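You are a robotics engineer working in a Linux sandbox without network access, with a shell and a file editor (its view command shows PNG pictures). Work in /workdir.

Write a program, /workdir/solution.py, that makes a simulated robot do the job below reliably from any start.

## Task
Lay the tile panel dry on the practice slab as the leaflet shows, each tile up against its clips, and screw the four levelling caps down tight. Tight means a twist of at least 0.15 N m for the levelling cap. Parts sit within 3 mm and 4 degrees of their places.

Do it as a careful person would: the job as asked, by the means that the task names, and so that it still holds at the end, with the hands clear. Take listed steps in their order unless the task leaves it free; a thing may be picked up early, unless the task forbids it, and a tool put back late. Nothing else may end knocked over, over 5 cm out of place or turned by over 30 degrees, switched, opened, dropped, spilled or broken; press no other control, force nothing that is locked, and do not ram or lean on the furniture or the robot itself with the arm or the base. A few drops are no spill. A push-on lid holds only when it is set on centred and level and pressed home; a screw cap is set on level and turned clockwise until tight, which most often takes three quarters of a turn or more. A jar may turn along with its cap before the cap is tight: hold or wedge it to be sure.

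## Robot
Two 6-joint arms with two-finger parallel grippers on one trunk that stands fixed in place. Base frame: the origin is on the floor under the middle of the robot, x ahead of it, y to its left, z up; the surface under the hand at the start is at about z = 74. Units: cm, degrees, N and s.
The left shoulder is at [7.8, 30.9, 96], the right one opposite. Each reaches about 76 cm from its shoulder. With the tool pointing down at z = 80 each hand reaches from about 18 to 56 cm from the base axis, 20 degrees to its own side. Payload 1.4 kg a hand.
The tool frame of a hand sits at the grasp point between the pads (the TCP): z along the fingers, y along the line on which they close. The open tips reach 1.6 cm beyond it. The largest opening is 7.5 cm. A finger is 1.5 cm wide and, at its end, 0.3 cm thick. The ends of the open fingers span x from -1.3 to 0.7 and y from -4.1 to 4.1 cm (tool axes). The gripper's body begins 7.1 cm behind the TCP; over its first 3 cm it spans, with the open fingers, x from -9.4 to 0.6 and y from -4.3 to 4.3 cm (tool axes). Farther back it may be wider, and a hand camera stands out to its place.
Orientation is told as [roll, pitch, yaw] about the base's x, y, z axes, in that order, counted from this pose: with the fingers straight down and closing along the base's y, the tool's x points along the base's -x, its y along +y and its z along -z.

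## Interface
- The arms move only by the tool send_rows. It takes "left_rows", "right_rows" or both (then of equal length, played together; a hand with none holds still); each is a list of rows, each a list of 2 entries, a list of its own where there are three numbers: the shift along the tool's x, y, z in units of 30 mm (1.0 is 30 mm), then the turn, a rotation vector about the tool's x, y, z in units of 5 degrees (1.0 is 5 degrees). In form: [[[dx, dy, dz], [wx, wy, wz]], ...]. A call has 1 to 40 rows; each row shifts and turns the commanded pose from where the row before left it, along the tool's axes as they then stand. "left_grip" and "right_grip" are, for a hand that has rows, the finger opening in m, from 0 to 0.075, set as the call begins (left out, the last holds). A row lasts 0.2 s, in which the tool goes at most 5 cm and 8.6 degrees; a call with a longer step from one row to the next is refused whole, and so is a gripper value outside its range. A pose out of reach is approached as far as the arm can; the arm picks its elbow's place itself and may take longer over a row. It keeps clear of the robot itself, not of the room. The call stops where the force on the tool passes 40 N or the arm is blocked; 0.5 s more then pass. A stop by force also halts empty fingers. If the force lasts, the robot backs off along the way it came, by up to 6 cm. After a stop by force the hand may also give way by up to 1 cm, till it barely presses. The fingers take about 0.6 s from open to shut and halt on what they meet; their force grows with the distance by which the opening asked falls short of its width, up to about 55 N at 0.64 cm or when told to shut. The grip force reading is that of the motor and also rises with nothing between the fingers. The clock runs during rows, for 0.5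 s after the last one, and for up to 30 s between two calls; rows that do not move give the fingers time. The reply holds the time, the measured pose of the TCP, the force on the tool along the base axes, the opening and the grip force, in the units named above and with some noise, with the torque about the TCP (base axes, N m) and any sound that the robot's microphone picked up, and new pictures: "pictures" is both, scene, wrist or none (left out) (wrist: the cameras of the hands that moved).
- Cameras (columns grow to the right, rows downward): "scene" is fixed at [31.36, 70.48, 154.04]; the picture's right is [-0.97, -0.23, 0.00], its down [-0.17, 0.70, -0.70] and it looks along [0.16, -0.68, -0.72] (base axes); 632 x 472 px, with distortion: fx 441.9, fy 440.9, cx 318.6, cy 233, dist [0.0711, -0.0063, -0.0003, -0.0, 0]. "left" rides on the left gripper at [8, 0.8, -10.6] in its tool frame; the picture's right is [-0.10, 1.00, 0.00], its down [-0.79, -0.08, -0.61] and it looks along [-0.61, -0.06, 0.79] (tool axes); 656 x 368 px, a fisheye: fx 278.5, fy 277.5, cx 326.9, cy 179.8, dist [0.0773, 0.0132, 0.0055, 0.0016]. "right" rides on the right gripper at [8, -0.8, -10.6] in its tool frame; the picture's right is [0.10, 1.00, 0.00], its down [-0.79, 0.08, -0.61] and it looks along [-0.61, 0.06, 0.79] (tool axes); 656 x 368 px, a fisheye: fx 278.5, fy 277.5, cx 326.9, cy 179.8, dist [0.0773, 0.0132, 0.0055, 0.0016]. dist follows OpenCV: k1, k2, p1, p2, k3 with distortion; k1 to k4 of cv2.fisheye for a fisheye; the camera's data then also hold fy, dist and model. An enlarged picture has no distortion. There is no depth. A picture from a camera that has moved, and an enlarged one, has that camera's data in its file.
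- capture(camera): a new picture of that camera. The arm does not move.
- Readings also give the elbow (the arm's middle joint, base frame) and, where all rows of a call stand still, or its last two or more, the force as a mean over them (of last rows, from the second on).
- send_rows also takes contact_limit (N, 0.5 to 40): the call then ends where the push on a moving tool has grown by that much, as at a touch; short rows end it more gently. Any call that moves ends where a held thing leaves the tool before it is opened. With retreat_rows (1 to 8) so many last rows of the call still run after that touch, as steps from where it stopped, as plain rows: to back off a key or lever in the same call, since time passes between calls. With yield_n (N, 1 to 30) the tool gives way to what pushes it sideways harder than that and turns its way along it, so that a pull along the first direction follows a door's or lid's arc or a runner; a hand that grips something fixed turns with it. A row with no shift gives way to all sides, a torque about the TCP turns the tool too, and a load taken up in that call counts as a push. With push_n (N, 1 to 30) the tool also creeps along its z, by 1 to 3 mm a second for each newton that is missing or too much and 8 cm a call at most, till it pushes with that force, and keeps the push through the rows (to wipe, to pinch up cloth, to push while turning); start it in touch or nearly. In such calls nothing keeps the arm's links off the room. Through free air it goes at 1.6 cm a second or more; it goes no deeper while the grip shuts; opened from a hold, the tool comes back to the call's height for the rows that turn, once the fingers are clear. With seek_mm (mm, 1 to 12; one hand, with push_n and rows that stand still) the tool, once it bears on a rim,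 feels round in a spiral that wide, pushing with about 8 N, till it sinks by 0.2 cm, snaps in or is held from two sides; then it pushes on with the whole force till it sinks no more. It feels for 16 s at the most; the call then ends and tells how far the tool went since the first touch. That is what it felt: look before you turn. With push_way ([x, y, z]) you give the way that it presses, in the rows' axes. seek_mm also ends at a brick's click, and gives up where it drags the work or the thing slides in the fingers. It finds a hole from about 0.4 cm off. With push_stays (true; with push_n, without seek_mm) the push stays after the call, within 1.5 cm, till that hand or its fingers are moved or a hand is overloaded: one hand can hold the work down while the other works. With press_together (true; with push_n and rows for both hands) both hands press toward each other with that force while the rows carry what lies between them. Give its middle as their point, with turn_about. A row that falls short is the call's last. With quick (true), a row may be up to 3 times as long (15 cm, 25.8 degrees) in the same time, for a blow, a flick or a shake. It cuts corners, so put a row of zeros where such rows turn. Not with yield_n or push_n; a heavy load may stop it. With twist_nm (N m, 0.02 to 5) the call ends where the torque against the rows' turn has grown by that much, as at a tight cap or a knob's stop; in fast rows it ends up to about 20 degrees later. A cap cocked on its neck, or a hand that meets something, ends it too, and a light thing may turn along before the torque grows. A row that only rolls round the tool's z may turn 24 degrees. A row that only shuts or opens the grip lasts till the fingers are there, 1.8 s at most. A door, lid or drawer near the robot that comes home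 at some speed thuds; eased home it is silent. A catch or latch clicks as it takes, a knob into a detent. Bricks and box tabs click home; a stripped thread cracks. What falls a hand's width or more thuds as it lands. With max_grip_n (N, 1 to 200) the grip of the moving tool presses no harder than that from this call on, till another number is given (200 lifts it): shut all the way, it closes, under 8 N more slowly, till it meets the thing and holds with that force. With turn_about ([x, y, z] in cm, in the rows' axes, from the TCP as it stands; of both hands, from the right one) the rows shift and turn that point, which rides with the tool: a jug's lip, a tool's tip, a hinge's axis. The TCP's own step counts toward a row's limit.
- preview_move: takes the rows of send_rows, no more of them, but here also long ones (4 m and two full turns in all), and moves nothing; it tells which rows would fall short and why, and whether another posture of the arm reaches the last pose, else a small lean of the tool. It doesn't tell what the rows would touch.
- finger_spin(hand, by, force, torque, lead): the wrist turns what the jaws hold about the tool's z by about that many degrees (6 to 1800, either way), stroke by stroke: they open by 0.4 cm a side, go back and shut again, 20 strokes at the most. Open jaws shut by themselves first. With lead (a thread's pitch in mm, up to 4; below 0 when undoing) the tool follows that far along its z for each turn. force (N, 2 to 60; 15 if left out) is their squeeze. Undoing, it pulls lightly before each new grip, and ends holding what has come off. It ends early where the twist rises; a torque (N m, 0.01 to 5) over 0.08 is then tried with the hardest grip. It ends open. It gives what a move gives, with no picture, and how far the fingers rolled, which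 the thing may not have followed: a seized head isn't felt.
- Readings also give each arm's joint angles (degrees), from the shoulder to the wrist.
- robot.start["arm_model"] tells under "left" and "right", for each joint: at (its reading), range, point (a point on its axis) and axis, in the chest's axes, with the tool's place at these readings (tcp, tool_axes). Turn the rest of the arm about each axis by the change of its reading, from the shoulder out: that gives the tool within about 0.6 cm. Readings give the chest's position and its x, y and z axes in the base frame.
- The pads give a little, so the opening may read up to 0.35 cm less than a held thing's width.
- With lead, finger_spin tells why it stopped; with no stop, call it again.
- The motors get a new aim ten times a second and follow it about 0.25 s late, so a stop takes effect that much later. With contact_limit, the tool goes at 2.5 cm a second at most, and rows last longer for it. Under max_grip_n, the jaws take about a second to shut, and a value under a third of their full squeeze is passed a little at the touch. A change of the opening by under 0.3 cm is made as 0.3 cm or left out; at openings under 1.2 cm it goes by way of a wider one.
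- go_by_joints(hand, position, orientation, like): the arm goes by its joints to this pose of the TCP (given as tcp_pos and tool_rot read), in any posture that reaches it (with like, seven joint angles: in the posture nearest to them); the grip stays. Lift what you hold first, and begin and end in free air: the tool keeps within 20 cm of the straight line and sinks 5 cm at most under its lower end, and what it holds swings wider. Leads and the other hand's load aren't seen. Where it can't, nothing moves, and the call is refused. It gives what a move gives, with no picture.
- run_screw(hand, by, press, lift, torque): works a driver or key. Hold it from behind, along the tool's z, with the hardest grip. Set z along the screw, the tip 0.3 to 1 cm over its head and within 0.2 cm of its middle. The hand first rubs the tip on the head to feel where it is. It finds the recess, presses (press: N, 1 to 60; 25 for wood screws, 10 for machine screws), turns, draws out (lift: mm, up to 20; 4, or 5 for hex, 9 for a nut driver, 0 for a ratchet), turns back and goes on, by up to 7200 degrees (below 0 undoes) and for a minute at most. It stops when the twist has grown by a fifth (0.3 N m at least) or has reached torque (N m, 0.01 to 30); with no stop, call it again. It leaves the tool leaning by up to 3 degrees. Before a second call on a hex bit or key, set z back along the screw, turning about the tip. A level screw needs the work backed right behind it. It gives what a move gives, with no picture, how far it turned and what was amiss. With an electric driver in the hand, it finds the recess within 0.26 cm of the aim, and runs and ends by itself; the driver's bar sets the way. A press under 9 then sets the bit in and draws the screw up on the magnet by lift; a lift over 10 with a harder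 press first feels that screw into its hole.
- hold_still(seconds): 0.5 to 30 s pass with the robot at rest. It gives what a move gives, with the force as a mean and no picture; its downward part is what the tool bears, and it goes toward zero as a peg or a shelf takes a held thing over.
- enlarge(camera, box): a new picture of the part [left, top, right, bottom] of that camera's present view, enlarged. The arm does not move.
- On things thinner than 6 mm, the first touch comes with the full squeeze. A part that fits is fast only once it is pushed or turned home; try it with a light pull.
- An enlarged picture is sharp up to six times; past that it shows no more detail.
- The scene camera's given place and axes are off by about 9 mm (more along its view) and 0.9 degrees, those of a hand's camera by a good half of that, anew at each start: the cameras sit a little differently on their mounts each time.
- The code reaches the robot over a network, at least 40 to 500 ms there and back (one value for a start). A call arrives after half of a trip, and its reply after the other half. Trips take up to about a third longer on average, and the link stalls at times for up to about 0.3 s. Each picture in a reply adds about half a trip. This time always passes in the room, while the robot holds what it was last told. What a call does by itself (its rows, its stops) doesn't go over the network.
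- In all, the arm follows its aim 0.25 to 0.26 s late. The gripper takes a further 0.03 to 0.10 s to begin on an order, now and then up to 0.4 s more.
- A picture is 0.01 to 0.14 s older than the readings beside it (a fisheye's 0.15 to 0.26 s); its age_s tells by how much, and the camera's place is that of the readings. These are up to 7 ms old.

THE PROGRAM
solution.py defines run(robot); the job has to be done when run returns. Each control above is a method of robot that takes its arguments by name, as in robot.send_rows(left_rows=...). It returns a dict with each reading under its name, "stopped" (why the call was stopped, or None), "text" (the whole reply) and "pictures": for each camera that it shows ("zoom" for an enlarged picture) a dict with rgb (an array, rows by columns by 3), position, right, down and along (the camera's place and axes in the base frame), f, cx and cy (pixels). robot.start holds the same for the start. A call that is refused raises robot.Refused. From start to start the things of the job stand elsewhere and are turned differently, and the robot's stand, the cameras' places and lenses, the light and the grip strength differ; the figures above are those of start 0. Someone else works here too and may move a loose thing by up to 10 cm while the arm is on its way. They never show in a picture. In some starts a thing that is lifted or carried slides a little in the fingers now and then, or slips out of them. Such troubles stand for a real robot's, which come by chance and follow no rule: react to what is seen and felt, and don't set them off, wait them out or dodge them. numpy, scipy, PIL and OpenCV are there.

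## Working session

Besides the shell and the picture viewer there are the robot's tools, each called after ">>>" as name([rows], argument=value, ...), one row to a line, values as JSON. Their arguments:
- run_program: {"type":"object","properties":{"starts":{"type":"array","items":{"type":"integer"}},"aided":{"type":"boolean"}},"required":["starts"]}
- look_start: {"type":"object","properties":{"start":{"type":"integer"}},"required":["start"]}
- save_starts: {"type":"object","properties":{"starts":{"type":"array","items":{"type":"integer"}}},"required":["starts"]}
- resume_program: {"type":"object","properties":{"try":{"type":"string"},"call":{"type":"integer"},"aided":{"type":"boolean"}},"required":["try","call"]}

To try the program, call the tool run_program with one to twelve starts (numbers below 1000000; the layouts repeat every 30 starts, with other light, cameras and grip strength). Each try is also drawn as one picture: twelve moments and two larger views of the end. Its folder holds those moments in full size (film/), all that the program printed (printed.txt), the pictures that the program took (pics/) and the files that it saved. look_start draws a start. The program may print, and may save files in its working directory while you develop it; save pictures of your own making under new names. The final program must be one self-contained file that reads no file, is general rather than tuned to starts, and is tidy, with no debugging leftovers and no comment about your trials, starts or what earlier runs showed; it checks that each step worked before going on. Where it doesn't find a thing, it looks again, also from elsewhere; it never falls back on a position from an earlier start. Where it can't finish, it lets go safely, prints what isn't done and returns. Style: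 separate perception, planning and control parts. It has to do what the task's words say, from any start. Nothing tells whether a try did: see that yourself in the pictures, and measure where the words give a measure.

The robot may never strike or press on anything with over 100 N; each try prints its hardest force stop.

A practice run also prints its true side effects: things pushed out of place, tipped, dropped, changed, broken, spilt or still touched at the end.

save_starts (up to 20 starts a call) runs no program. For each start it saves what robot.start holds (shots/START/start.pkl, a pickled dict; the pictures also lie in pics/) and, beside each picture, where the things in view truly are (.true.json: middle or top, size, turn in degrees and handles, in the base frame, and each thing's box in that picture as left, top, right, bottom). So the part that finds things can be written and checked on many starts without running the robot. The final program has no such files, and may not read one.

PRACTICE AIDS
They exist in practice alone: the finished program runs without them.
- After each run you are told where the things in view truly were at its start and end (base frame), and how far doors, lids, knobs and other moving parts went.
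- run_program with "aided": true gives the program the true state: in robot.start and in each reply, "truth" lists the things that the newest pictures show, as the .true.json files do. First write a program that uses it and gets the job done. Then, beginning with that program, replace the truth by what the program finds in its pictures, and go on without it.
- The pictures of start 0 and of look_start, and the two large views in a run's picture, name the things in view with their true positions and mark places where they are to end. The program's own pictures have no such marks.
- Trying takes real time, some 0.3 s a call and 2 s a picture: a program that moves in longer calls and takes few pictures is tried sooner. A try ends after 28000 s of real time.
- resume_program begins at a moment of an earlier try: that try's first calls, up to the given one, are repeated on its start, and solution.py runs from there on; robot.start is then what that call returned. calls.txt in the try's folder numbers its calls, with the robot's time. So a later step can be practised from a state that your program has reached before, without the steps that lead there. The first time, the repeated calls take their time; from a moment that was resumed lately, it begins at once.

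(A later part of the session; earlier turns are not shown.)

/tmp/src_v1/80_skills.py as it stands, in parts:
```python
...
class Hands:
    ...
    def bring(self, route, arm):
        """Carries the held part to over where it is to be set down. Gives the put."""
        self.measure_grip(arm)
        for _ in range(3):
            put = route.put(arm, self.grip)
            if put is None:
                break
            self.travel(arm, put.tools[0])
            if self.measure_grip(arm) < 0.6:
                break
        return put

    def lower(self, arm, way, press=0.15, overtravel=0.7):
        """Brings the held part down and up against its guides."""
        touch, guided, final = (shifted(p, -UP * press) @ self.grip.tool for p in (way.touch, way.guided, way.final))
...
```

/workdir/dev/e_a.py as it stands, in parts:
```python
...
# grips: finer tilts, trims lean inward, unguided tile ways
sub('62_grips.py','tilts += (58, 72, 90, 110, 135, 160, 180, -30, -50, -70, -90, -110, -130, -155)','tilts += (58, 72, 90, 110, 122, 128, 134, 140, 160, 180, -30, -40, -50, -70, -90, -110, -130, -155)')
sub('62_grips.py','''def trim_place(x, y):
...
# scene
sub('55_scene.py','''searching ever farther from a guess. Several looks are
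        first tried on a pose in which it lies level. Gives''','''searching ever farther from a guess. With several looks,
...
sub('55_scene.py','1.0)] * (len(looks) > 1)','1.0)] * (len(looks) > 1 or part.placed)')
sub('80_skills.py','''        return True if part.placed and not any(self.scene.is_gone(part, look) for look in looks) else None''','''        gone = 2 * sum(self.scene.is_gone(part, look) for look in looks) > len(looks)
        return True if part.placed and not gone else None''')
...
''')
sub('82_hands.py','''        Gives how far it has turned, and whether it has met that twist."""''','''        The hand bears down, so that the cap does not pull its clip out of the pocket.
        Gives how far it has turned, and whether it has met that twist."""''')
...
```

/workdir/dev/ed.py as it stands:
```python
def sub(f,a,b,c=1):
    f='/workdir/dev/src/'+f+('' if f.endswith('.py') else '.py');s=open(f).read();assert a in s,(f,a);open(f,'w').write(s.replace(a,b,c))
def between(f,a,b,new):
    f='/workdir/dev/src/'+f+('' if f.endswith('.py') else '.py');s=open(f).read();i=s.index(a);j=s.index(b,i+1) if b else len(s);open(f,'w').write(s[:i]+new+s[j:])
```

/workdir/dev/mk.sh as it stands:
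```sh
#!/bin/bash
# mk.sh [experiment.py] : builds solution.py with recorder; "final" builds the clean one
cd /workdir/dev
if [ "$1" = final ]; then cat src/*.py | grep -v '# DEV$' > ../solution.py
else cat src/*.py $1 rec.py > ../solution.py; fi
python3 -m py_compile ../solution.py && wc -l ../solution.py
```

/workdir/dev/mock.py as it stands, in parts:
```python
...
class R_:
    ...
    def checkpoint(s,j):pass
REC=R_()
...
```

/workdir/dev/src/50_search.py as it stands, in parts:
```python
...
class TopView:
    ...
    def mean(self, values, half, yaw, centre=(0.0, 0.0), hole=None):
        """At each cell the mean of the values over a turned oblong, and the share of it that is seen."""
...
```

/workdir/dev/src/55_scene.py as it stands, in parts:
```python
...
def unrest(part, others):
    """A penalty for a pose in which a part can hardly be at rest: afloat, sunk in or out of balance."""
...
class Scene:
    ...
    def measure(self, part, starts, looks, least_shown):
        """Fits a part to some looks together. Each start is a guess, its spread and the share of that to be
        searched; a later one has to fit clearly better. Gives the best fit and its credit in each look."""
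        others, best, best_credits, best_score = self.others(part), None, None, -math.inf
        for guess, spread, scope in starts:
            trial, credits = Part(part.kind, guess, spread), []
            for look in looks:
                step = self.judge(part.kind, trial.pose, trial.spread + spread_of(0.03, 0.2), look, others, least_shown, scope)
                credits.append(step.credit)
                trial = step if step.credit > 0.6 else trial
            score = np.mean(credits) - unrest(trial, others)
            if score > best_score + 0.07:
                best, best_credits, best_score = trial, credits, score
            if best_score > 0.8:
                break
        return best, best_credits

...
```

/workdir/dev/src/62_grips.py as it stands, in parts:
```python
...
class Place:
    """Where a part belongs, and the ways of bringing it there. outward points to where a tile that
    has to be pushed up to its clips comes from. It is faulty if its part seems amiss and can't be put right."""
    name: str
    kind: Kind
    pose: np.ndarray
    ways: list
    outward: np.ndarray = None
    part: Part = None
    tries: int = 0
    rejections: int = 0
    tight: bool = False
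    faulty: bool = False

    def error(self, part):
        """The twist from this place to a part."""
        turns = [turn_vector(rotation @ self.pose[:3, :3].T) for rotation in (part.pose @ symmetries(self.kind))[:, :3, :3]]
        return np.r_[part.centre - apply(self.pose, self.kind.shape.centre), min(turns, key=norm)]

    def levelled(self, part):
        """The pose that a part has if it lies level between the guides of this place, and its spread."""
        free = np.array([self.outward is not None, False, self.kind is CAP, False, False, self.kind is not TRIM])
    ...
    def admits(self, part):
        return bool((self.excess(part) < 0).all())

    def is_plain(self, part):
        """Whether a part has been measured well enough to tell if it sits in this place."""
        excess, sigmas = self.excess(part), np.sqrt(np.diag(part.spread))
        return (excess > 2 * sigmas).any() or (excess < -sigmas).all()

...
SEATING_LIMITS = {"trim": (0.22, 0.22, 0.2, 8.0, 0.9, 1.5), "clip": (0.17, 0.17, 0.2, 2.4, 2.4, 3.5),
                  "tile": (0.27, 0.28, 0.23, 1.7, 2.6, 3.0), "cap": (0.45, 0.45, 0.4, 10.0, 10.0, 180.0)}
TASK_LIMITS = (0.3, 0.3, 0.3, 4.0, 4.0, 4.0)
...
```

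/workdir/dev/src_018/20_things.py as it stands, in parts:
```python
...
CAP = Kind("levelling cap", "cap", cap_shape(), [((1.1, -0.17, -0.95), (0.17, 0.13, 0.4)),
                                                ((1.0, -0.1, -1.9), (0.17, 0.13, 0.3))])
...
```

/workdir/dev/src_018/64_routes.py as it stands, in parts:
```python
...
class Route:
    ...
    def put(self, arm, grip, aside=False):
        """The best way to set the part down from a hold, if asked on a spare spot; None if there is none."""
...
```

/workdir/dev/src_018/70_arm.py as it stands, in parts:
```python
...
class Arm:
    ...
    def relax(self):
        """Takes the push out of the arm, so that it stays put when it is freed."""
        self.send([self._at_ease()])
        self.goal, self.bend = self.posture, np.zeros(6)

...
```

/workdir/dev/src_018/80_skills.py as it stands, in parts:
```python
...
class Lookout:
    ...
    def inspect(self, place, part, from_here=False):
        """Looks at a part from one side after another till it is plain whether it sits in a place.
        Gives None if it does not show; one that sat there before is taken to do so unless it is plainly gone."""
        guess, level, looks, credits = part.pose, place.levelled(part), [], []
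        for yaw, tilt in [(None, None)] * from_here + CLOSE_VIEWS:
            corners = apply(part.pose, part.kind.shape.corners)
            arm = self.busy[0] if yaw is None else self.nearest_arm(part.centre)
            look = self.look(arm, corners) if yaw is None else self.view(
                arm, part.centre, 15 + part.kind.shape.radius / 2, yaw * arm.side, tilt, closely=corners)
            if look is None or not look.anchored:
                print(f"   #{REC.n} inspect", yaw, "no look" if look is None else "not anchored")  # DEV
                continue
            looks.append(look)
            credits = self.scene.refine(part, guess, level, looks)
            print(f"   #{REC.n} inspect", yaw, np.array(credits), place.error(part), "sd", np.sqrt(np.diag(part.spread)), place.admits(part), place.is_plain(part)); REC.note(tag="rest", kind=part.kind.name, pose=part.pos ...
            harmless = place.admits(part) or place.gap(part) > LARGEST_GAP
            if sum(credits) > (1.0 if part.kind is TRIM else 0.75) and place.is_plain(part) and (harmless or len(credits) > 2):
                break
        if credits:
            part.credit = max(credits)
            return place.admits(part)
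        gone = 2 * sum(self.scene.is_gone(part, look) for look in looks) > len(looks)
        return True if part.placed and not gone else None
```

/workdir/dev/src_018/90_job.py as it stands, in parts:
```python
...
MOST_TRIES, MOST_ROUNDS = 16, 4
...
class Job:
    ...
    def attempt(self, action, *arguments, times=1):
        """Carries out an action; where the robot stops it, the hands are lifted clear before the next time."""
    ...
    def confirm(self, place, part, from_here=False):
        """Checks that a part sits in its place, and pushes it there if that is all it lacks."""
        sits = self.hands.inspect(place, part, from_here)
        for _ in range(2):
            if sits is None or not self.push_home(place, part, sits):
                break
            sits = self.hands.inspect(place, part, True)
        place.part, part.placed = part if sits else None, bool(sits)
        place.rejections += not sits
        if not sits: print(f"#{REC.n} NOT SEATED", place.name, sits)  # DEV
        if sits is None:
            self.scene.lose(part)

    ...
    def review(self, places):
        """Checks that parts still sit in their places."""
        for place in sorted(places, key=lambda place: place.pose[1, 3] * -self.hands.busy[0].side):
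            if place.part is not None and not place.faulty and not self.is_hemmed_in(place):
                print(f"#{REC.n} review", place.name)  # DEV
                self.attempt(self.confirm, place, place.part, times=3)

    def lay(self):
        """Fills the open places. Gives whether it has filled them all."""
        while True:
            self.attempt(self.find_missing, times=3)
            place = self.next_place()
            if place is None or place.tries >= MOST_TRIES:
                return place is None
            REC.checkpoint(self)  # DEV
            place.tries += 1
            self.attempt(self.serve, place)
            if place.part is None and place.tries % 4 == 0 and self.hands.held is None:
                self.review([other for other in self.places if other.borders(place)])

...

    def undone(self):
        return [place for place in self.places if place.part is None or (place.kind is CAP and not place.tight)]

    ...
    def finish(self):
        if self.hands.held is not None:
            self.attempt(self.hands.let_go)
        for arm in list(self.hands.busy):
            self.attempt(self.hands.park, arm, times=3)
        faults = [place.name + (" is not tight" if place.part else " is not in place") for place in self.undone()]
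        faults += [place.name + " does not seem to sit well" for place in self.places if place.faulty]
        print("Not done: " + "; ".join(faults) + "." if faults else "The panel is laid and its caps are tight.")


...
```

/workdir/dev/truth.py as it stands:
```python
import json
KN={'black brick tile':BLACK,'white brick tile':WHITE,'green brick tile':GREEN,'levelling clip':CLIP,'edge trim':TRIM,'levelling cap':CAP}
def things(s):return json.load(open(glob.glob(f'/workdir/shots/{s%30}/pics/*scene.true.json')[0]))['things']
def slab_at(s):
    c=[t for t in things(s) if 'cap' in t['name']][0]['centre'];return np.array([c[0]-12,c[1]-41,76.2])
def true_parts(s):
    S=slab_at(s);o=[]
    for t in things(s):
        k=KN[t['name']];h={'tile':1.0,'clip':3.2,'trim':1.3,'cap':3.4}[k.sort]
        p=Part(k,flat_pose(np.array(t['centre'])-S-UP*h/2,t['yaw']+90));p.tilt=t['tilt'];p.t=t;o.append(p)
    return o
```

```bash
cd /workdir/dev; python3 - <<'EOF'
from ed import *
sub('55_scene','score = np.mean(credits) - unrest(trial, others)','score = np.mean(np.square(credits)) - unrest(trial, others)')
sub('55_scene','if best_score > 0.8:','if best_score > 0.66:')
EOF
export OMP_NUM_THREADS=1; (python3 t66.py /tmp/ins_a.pkl /tmp/v3_a.pkl & python3 t66.py /tmp/ins_b.pkl /tmp/v3_b.pkl; wait); python3 t67.py v3 v | grep -v black
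```

```text
642 112.36620473861694
790 167.7339963912964
trim good 114 looks 1.99 undecided 1 rejected 1 | bad 25 accepted 1 rms [0.05 0.06 0.1  1.89 0.1  0.12]
   FA 018_start75 787 edge trim at y = 16 False False False 1 [  0.07  -0.27  -0.18 -19.15   0.05   0.23] [ 0.1  -0.1  -0.05]
   MISS 018_start66 310 edge trim at y = -16 False True 2 [ 0.07  0.05  0.01 -0.06  0.27 -0.04] [0.1  0.1  0.05 4.   0.   0.  ] 6
clip good 94 looks 1.15 undecided 0 rejected 0 | bad 3 accepted 2 rms [0.04 0.05 0.14 0.5  0.18 0.2 ]
   MISS 018_start66 377 clip at x = 3, y = -5 False True 2 [-0.06 -0.03  0.05 -0.06 -0.05 -0.52] [-0.28 -0.22  0.2   9.    0.   -0.  ] 6
   MISS 017_start36 148 clip at x = 3, y = 5 False True 1 [-0.05  0.01 -0.03 -0.8   0.21 -0.03] [-0.18 -0.38  0.4  15.    0.    1.  ] 6
tile good 801 looks 1.31 undecided 34 rejected 15 | bad 148 accepted 2 rms [0.06 0.07 0.07 0.31 0.51 0.31]
   FA 018_start65 887 green tile in the near row at y = -10 True False False 2 [-0.21  0.1   0.17 -1.78 -0.46  0.55] [-0.19  0.06  0.  ]
   FA 018_start65 907 green tile in the near row at y = 10 True False False 1 [-0.06  0.2   0.25  0.13 -0.31  0.34] [-0.09  0.14  0.  ]
   FA 018_start82 1072 green tile in the far row at y = -10 True False False 1 [ 0.02  0.23  0.15 -1.78 -0.44 -1.2 ] [-0.01 -0.04  0.  ]
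   FA 017_start55 908 green tile in the near row at y = -10 True False False 4 [-0.27  0.06  0.17 -0.76 -1.56  1.18] [-0.19 -0.04  0.  ]
   MISS 018_start66 776 white tile in the near row at y = 0 False True 1 [ 0.    0.11  0.02  0.15 -0.48  0.18] [-0.49  0.1   0.    0.    0.    0.  ] 8
   MISS 017_start59 852 white tile in the middle row at y = -10 True True 1 [ 0.08 -0.1   0.03 -0.03 -0.    1.71] [ 0.   -0.14  0.3   1.    0.    2.  ] -6
cap good 54 looks 1.00 undecided 0 rejected 0 | bad 0 accepted 0 rms [0.07 0.09 0.17 0.21 0.35 3.02]
```

```bash
cd /workdir/dev; python3 - <<'EOF'
from ed import *
sub('62_grips','''has to be pushed up to its clips comes from. It is faulty if its part seems amiss and can't be put right."""''',
'''has to be pushed up to its clips comes from. It is disturbed if a try at it has gone wrong since its
    neighbours were checked, and faulty if its part seems amiss and can't be put right."""''')
sub('62_grips','''    tight: bool = False
''','''    tight: bool = False
    disturbed: bool = False
''')
sub('62_grips','"tile": (0.27, 0.28, 0.23, 1.7, 2.6, 3.0)','"tile": (0.27, 0.38, 0.23, 1.7, 2.6, 3.0)')
sub('82_hands','''                return put
            arm.relax()
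''','''                return put
            route.place.disturbed |= put.is_final
            arm.relax()
''')
sub('90_job','''        place.rejections += not sits
''','''        place.rejections, place.disturbed = place.rejections + (not sits), place.disturbed or not sits
''')
sub('90_job','''            if place.part is None and place.tries % 4 == 0 and self.hands.held is None:
                self.review(''','''            if place.disturbed and self.hands.held is None and (place.part is not None or place.tries % 3 == 0):
                place.disturbed = False
                self.review(''')
between('90_job','    def undone(self):','        for arm in list(self.hands.busy)','''    def tighten_all(self):
        for cap in self.caps * 3:
            if cap.part is not None and not cap.tight:
                REC.checkpoint(self)  # DEV
                self.attempt(self.tighten, cap)

    def undone(self):
        return [place for place in self.places if place.part is None or (place.kind is CAP and not place.tight)]

    def work(self):
        """Setting the caps on may jolt the outer tiles and tightening may drag them, so each is followed by a review."""
        for _ in range(MOST_ROUNDS):
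            if not self.undone() or not self.lay():
                break
            REC.checkpoint(self)  # DEV
            self.review([place for place in self.places if place.outward is not None])
            if all(place.part for place in self.places):
                self.tighten_all()
                REC.checkpoint(self)  # DEV
                self.review([place for place in self.places if place.kind is not CAP])

    def finish(self):
        """Empties the hand, tightens any cap that has been left loose, and tells what has not been done."""
        if self.hands.held is not None:
            self.attempt(self.hands.let_go)
        self.tighten_all()
''')
between('80_skills','        if credits:\n','        gone =','''        if credits and (place.admits(part) or place.is_plain(part) or not part.placed):
            part.credit = max(credits)
            return place.admits(part)
        part.pose = guess
''')
sub('80_skills','''Gives None if it does not show; one that sat there before is taken to do so unless it is plainly gone."""''',
'''Gives None if it does not show; one that sat there before is taken to do so unless it plainly doesn't."""''')
EOF
sed -n 108,136p src/80_skills.py; cat mock.py | head -60
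```

```text
            print(f"   #{REC.n} search", [(p.centre.round(1).tolist(), round(p.credit, 2)) for p in self.scene.parts if p.kind is kind and not p.placed])  # DEV
        return kind not in self.scene.lacking()

    def inspect(self, place, part, from_here=False):
        """Looks at a part from one side after another till it is plain whether it sits in a place.
        Gives None if it does not show; one that sat there before is taken to do so unless it plainly doesn't."""
        guess, level, looks, credits = part.pose, place.levelled(part), [], []
        for yaw, tilt in [(None, None)] * from_here + CLOSE_VIEWS:
            corners = apply(part.pose, part.kind.shape.corners)
            arm = self.busy[0] if yaw is None else self.nearest_arm(part.centre)
            look = self.look(arm, corners) if yaw is None else self.view(
                arm, part.centre, 15 + part.kind.shape.radius / 2, yaw * arm.side, tilt, closely=corners)
            if look is None or not look.anchored:
                print(f"   #{REC.n} inspect", yaw, "no look" if look is None else "not anchored")  # DEV
                continue
            looks.append(look)
            credits = self.scene.refine(part, guess, level, looks)
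            print(f"   #{REC.n} inspect", yaw, np.array(credits), place.error(part), "sd", np.sqrt(np.diag(part.spread)), place.admits(part), place.is_plain(part)); REC.note(tag="rest", kind=part.kind.name, pose=part.pose, place=place.pose)  # DEV
            harmless = place.admits(part) or place.gap(part) > LARGEST_GAP
            if sum(credits) > (1.0 if part.kind is TRIM else 0.75) and place.is_plain(part) and (harmless or len(credits) > 2):
                break
        if credits and (place.admits(part) or place.is_plain(part) or not part.placed):
            part.credit = max(credits)
            return place.admits(part)
        part.pose = guess
        gone = 2 * sum(self.scene.is_gone(part, look) for look in looks) > len(looks)
        return True if part.placed and not gone else None
# logic test: ideal robot, fake vision, injected faults.  python3 mock.py START FAULTRATE [v]
exec(open('/workdir/dev/lib.py').read());exec(open('/workdir/dev/truth.py').read())
import random,io,traceback,collections
def desc(T):return ''
class R_:
    n=0
    def note(s,**k):pass
    def checkpoint(s,j):pass
REC=R_()
Lag.lead=lambda s,*a:np.zeros(6);Lag.learn=lambda s,*a:None
Arm.give=lambda s,*a:np.zeros(6)
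PL=[p for st in leaflet_steps() for p in st]
class Mock:
    class Refused(Exception):pass
    def __init__(s,start,f):
        s.f=f;s.S=slab_at(start);s.P=true_parts(start);s.t=0;s.cnt=collections.Counter()
        while sum(p.kind is CAP for p in s.P)<4:s.P.append(Part(CAP,flat_pose((12,41-6*sum(p.kind is CAP for p in s.P),-1))))
        s.st=pickle.load(open(f'/workdir/shots/{start%30}/start.pkl','rb'))
        s.L={h:Linkage(1 if h=='left' else -1,s.st['chest position']) for h in('left','right')}
        s.T={h:read_pose(s.st,h) for h in s.L};s.w={h:7.5 for h in s.L};s.held={h:None for h in s.L}
        s.start=dict(s.st,**s.reply())
        s.start['pictures']=s.st['pictures']
    def work(s,h):return shifted(s.T[h],-s.S)
    def reply(s,stopped=None):
        r=dict(stopped=stopped,text='',pictures={'left':None,'right':None})
        for h in s.L:
            T=s.T[h];r[h+'_tcp_pos']=T[:3,3].copy();r[h+'_tool_rot']=Rotation.from_matrix(T[:3,:3]@FINGERS_DOWN).as_euler('xyz',degrees=True)
            r[h+'_joint angles']=np.insert(s.L[h].joints(T),2,0);r[h+'_grip_width']=s.w[h];r[h+'_contact_force']=r[h+'_moment']=[0,0,0]
        return r
    def luck(s,p,name):
        x=random.random()<p*s.f;s.cnt[name]+=x;return x
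    def drop(s,h,wild=False):
        p=s.held[h][0];s.held[h]=None
        for pl in PL:
            if pl.kind is p.kind and not wild:
                e=pl.error(p)
                if norm(e[:2])<1.0 and e[2]<1.6:
                    p.pose=flat_pose(pl.pose[:3,3]+(UP*max(e[2],0) if p.kind is CAP else 0)+(pl.outward*e[0]*pl.outward[0] if pl.outward is not None else 0))
                    if s.luck(.15,'misseat') and not getattr(p,'spun',0)>100:p.pose=shifted(p.pose,(.0,.5,.2))
                    return
        c=p.centre+(np.r_[np.random.randn(2)*2,0] if wild else 0)
        z=Terrain([q for q in s.P if q is not p]).heights(c[None])[0]
        p.pose=flat_pose((*c[:2],min(z,1.0)),yaw_of(p.pose))
    def send_rows(s,**k):
        h='left' if 'left_rows' in k else 'right';rows=k[h+'_rows'];REC.n+=1;s.t+=.2*len(rows)+.9
        assert 1<=len(rows)<=40
        if s.luck(.002,'refused'):raise s.Refused('mock')
        g=k.get(h+'_grip')
        if g is not None:
            assert 0<=g<=.075;g*=100
            if s.held[h] and g>s.w[h]:s.drop(h)
            if not s.held[h]:
                s.w[h]=g;W=s.work(h);mid=apply(W,(0,0,.8))
                p=min(s.P,key=lambda p:p.distance(mid[None])[0])
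                if g==0 and p.distance(mid[None])[0]<.5 and not s.luck(.08,'miss'):
                    pts=apply(inverse(W)@p.pose,p.kind.shape.skin[0]);pts=pts[(abs(pts[:,0])<1.2)&(pts[:,2]<1.4)&(pts[:,2]>-1)]
                    s.w[h]=np.ptp(pts[:,1])-.1 if len(pts) else 0;s.held[h]=(p,inverse(W)@p.pose)
        for d,w in rows:
            assert norm(d)*3<=5.0 and norm(w)*5<=8.6
            if norm(d)>.01 and s.luck(.0006,'force'):return s.reply('the force passed 40 N')
```

```bash
cd /workdir/dev; export OMP_NUM_THREADS=1; tail -25 mock.py; (time (timeout 500 python3 mock.py 3 1 | tail -4 & timeout 500 python3 mock.py 8 2 | tail -4; wait))
```

```text
def find_in_hand(kind,guess,look,others):
    for h in M.held:
        if M.held[h]:
            p=M.held[h][0];return min(p.pose@symmetries(kind),key=lambda T:norm(T-guess)),False
    return None,False
_push=Hands.push
def push(h,pu,d):
    _push(h,pu,d);c=apply(pu.tool,(0,0,1))+pu.direction*3
    p=min(M.P,key=lambda p:norm(p.centre-c))
    if not M.luck(.2,'badpush'):p.pose=shifted(p.pose,pu.direction*d)
Hands.push=push
_screw=Hands.screw
def screw(h,st,ht):
    r=_screw(h,st,ht)
    if M.luck(.2,'drag'):
        p=min((p for p in M.P if p.kind.sort=='tile' and abs(p.centre[0])>3),key=lambda p:norm(p.centre-st.foot));p.pose=shifted(p.pose,X_AXIS*np.sign(p.centre[0])*.4)
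    return r
Hands.screw=screw
st=int(sys.argv[1]);random.seed(st);np.random.seed(st);M=Mock(st,float(sys.argv[2]));t0=time.time();buf=io.StringIO()
try:
    with contextlib.redirect_stdout(sys.stdout if len(sys.argv)>3 else buf):run(M)
except Exception:traceback.print_exc()
open(f'/tmp/mock{st}.txt','w').write(buf.getvalue())
bad=[pl.name for pl in PL if not any(q.kind is pl.kind and pl.admits(q) for q in M.P)]
print(st,'calls',REC.n,'robot s %.0f cpu %.0f'%(M.t,time.time()-t0),dict(+M.cnt),'BAD',bad,'caps',[round((1-p.pose[2,3])*24,2) for p in M.P if p.kind is CAP],buf.getvalue()[-200:].split('\n')[-2:])
3 calls 897 robot s 2242 cpu 51 {'refused': 1, 'force': 3, 'nudge': 1, 'unanch': 8, 'refused2': 3, 'miss': 4, 'misseat': 14, 'badpush': 2} BAD [] caps [np.float64(-0.32), np.float64(-0.18), np.float64(-0.22), np.float64(-0.31)] ['The panel is laid and its caps are tight.', '']
8 calls 2388 robot s 6559 cpu 73 {'refused': 8, 'force': 7, 'nudge': 14, 'noslab': 1, 'unanch': 23, 'refused2': 49, 'miss': 55, 'slip': 5, 'misseat': 78, 'badpush': 7, 'drag': 10} BAD ['the white tile in the far row at y = 0'] caps [np.float64(-0.3), np.float64(-0.25), np.float64(0.0), np.float64(0.0)] ['The panel is laid and its caps are tight.', '']
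real	1m13.627s
user	2m0.595s
sys	0m1.409s
```

```bash
cd /workdir/dev; grep -n "far row at y = 0\|loosen\|tighten" /tmp/mock8.txt | tail -40; sed -n 60,95p mock.py
```

```text
804:#1363 NOT SEATED the white tile in the far row at y = 0 False
807:#1365 loosen the cap at x = -3, y = 5
809:#1375 loosen the cap at x = -3, y = -5
825:#1411 no pick for the white tile in the far row at y = 0 [5.71 0.   0.5 ] 0.0
835:#1428 no pick for the white tile in the far row at y = 0 [5.71 0.   0.5 ] 0.0
845:#1444 review the white tile in the far row at y = 0
853:#1452 tighten the cap at x = -3, y = 5: right 180  cost 1.0 h 0.30
867:#1495 tighten the cap at x = -3, y = -5: right 180  cost 0.9 h 0.01
877:#1524 tighten the cap at x = 3, y = 5: right 130  cost 1.5 h 0.01
895:#1574 tighten the cap at x = 3, y = -5: right 180  cost 1.0 h 0.03
915:#1615 loosen the cap at x = -3, y = -5
921:#1634 review the white tile in the far row at y = 0
923:#1636 loosen the cap at x = 3, y = 5
925:#1646 loosen the cap at x = 3, y = -5
933:#1667 loosen the cap at x = -3, y = 5
951:#1703 review the white tile in the far row at y = 0
960:#1714 tighten the cap at x = -3, y = 5: right 180  cost 1.0 h 0.01
969:#1743 tighten the cap at x = -3, y = -5: right 180  cost 0.9 h 0.00
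978:#1772 tighten the cap at x = 3, y = 5: right 130  cost 1.5 h 0.00
990:#1808 tighten the cap at x = 3, y = -5: right 180  cost 1.0 h 0.01
1006:#1847 loosen the cap at x = 3, y = -5
1015:#1869 review the white tile in the far row at y = 0
1017:#1871 loosen the cap at x = 3, y = 5
1033:#1907 loosen the cap at x = -3, y = 5
1036:#1917 loosen the cap at x = -3, y = -5
1054:#1955 review the white tile in the far row at y = 0
1062:#1965 tighten the cap at x = -3, y = 5: right 180  cost 1.0 h 0.01
1071:#1994 tighten the cap at x = -3, y = -5: right 180  cost 0.9 h 0.00
1082:#2028 tighten the cap at x = 3, y = 5: right 130  cost 1.5 h 0.00
1094:#2064 tighten the cap at x = 3, y = -5: right 180  cost 1.0 h 0.01
1105:#2097 tighten the cap at x = -3, y = -5: right 180  cost 0.9 h 0.00
1110:#2113 tighten the cap at x = 3, y = 5: right 130  cost 1.5 h 0.00
1121:#2145 tighten the cap at x = 3, y = -5: right 180  cost 1.0 h 0.01
1140:#2199 tighten the cap at x = -3, y = -5: right 180  cost 0.9 h 0.00
1158:#2238 review the white tile in the far row at y = 0
1160:#2240 loosen the cap at x = 3, y = 5
1162:#2250 loosen the cap at x = 3, y = -5
1178:#2280 tighten the cap at x = 3, y = 5: right 130  cost 1.5 h 0.00
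1195:#2327 tighten the cap at x = 3, y = -5: right 180  cost 1.0 h 0.01
1205:#2356 tighten the cap at x = 3, y = -5: right 180  cost 1.0 h 0.01
            if norm(d)>.01 and s.luck(.0006,'force'):return s.reply('the force passed 40 N')
            s.T[h]=s.T[h]@pose(np.array(d)*3,turn(np.array(w)*5))
            if s.held[h]:
                p,rel=s.held[h]
                if 'twist_nm' in k and p.kind is CAP:
                    dy=-(s.T[h][:3,:3]@np.array(w)*5)[2];p.pose=shifted(p.pose,-UP*dy/360*.3);p.spun=getattr(p,'spun',0)+dy
                    tq=(1.0-p.pose[2,3])*1200*.02
                    if tq>k['twist_nm'] and dy>0:return s.reply('the torque has grown')
                elif getattr(p,'spun',0)==0 or 'twist_nm' not in k and p.kind is not CAP:p.pose=s.work(h)@rel
                else:p.pose=s.work(h)@rel
                if 'twist_nm' not in k and s.luck(.001,'slip'):
                    s.drop(h,True);s.w[h]=0;return s.reply('the held thing left')
        if s.luck(.004,'nudge'):
            p=random.choice(s.P)
            if not over_slab(p.centre):
                q=Part(p.kind,shifted(p.pose,np.r_[np.random.randn(2)*3,0]))
                if not over_slab(q.centre,6) and (abs(q.centre[:2])<(18,50)).all() and all(o is p or o.distance(apply(q.pose,q.kind.shape.skin[0])).min()>.5 for o in s.P):p.pose=q.pose
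        return s.reply()
    def go_by_joints(s,hand,position,orientation,like):
        REC.n+=1;s.t+=1.5
        if s.luck(.05,'refused2'):raise s.Refused('mock')
        s.T[hand]=pose(position,Rotation.from_euler('xyz',orientation,degrees=True).as_matrix()@FINGERS_DOWN);return s.reply()
def fs(e,*a):
    e.calibration.state[:]=0;e.calibration.base=pose(-M.S);e.knows_slab=not M.luck(.2,'noslab')
Eye.find_slab=fs;Eye.learn_from_slab=lambda e,*a:not M.luck(.03,'unanch');Eye.learn_from_fingers=lambda e,l:True;Eye.last=None
Eye.look=lambda e,p,j,sl,o:(setattr(e,'joints',j),setattr(e,'slack',sl),e._update(Look([],None,None,o)))[-1]
Arm.enlarge=lambda *a:None
def inview(p,look):
    c=look.in_camera(p.centre);return norm(c)<45 and unit(c)[2]>.65
def update(sc,look,sought=None):
    for p in list(sc.parts):
        if not p.placed and inview(p,look):
            q=min((q for q in M.P if q.kind is p.kind),key=lambda q:norm(q.centre-p.centre))
            if norm(q.centre-p.centre)<1:p.pose=q.pose.copy()
            else:sc.lose(p)
    for q in M.P:
```

```bash
cd /workdir/dev; ./mk.sh; rm -rf src_019; cp -r src src_019
```

```text
2867 ../solution.py
```

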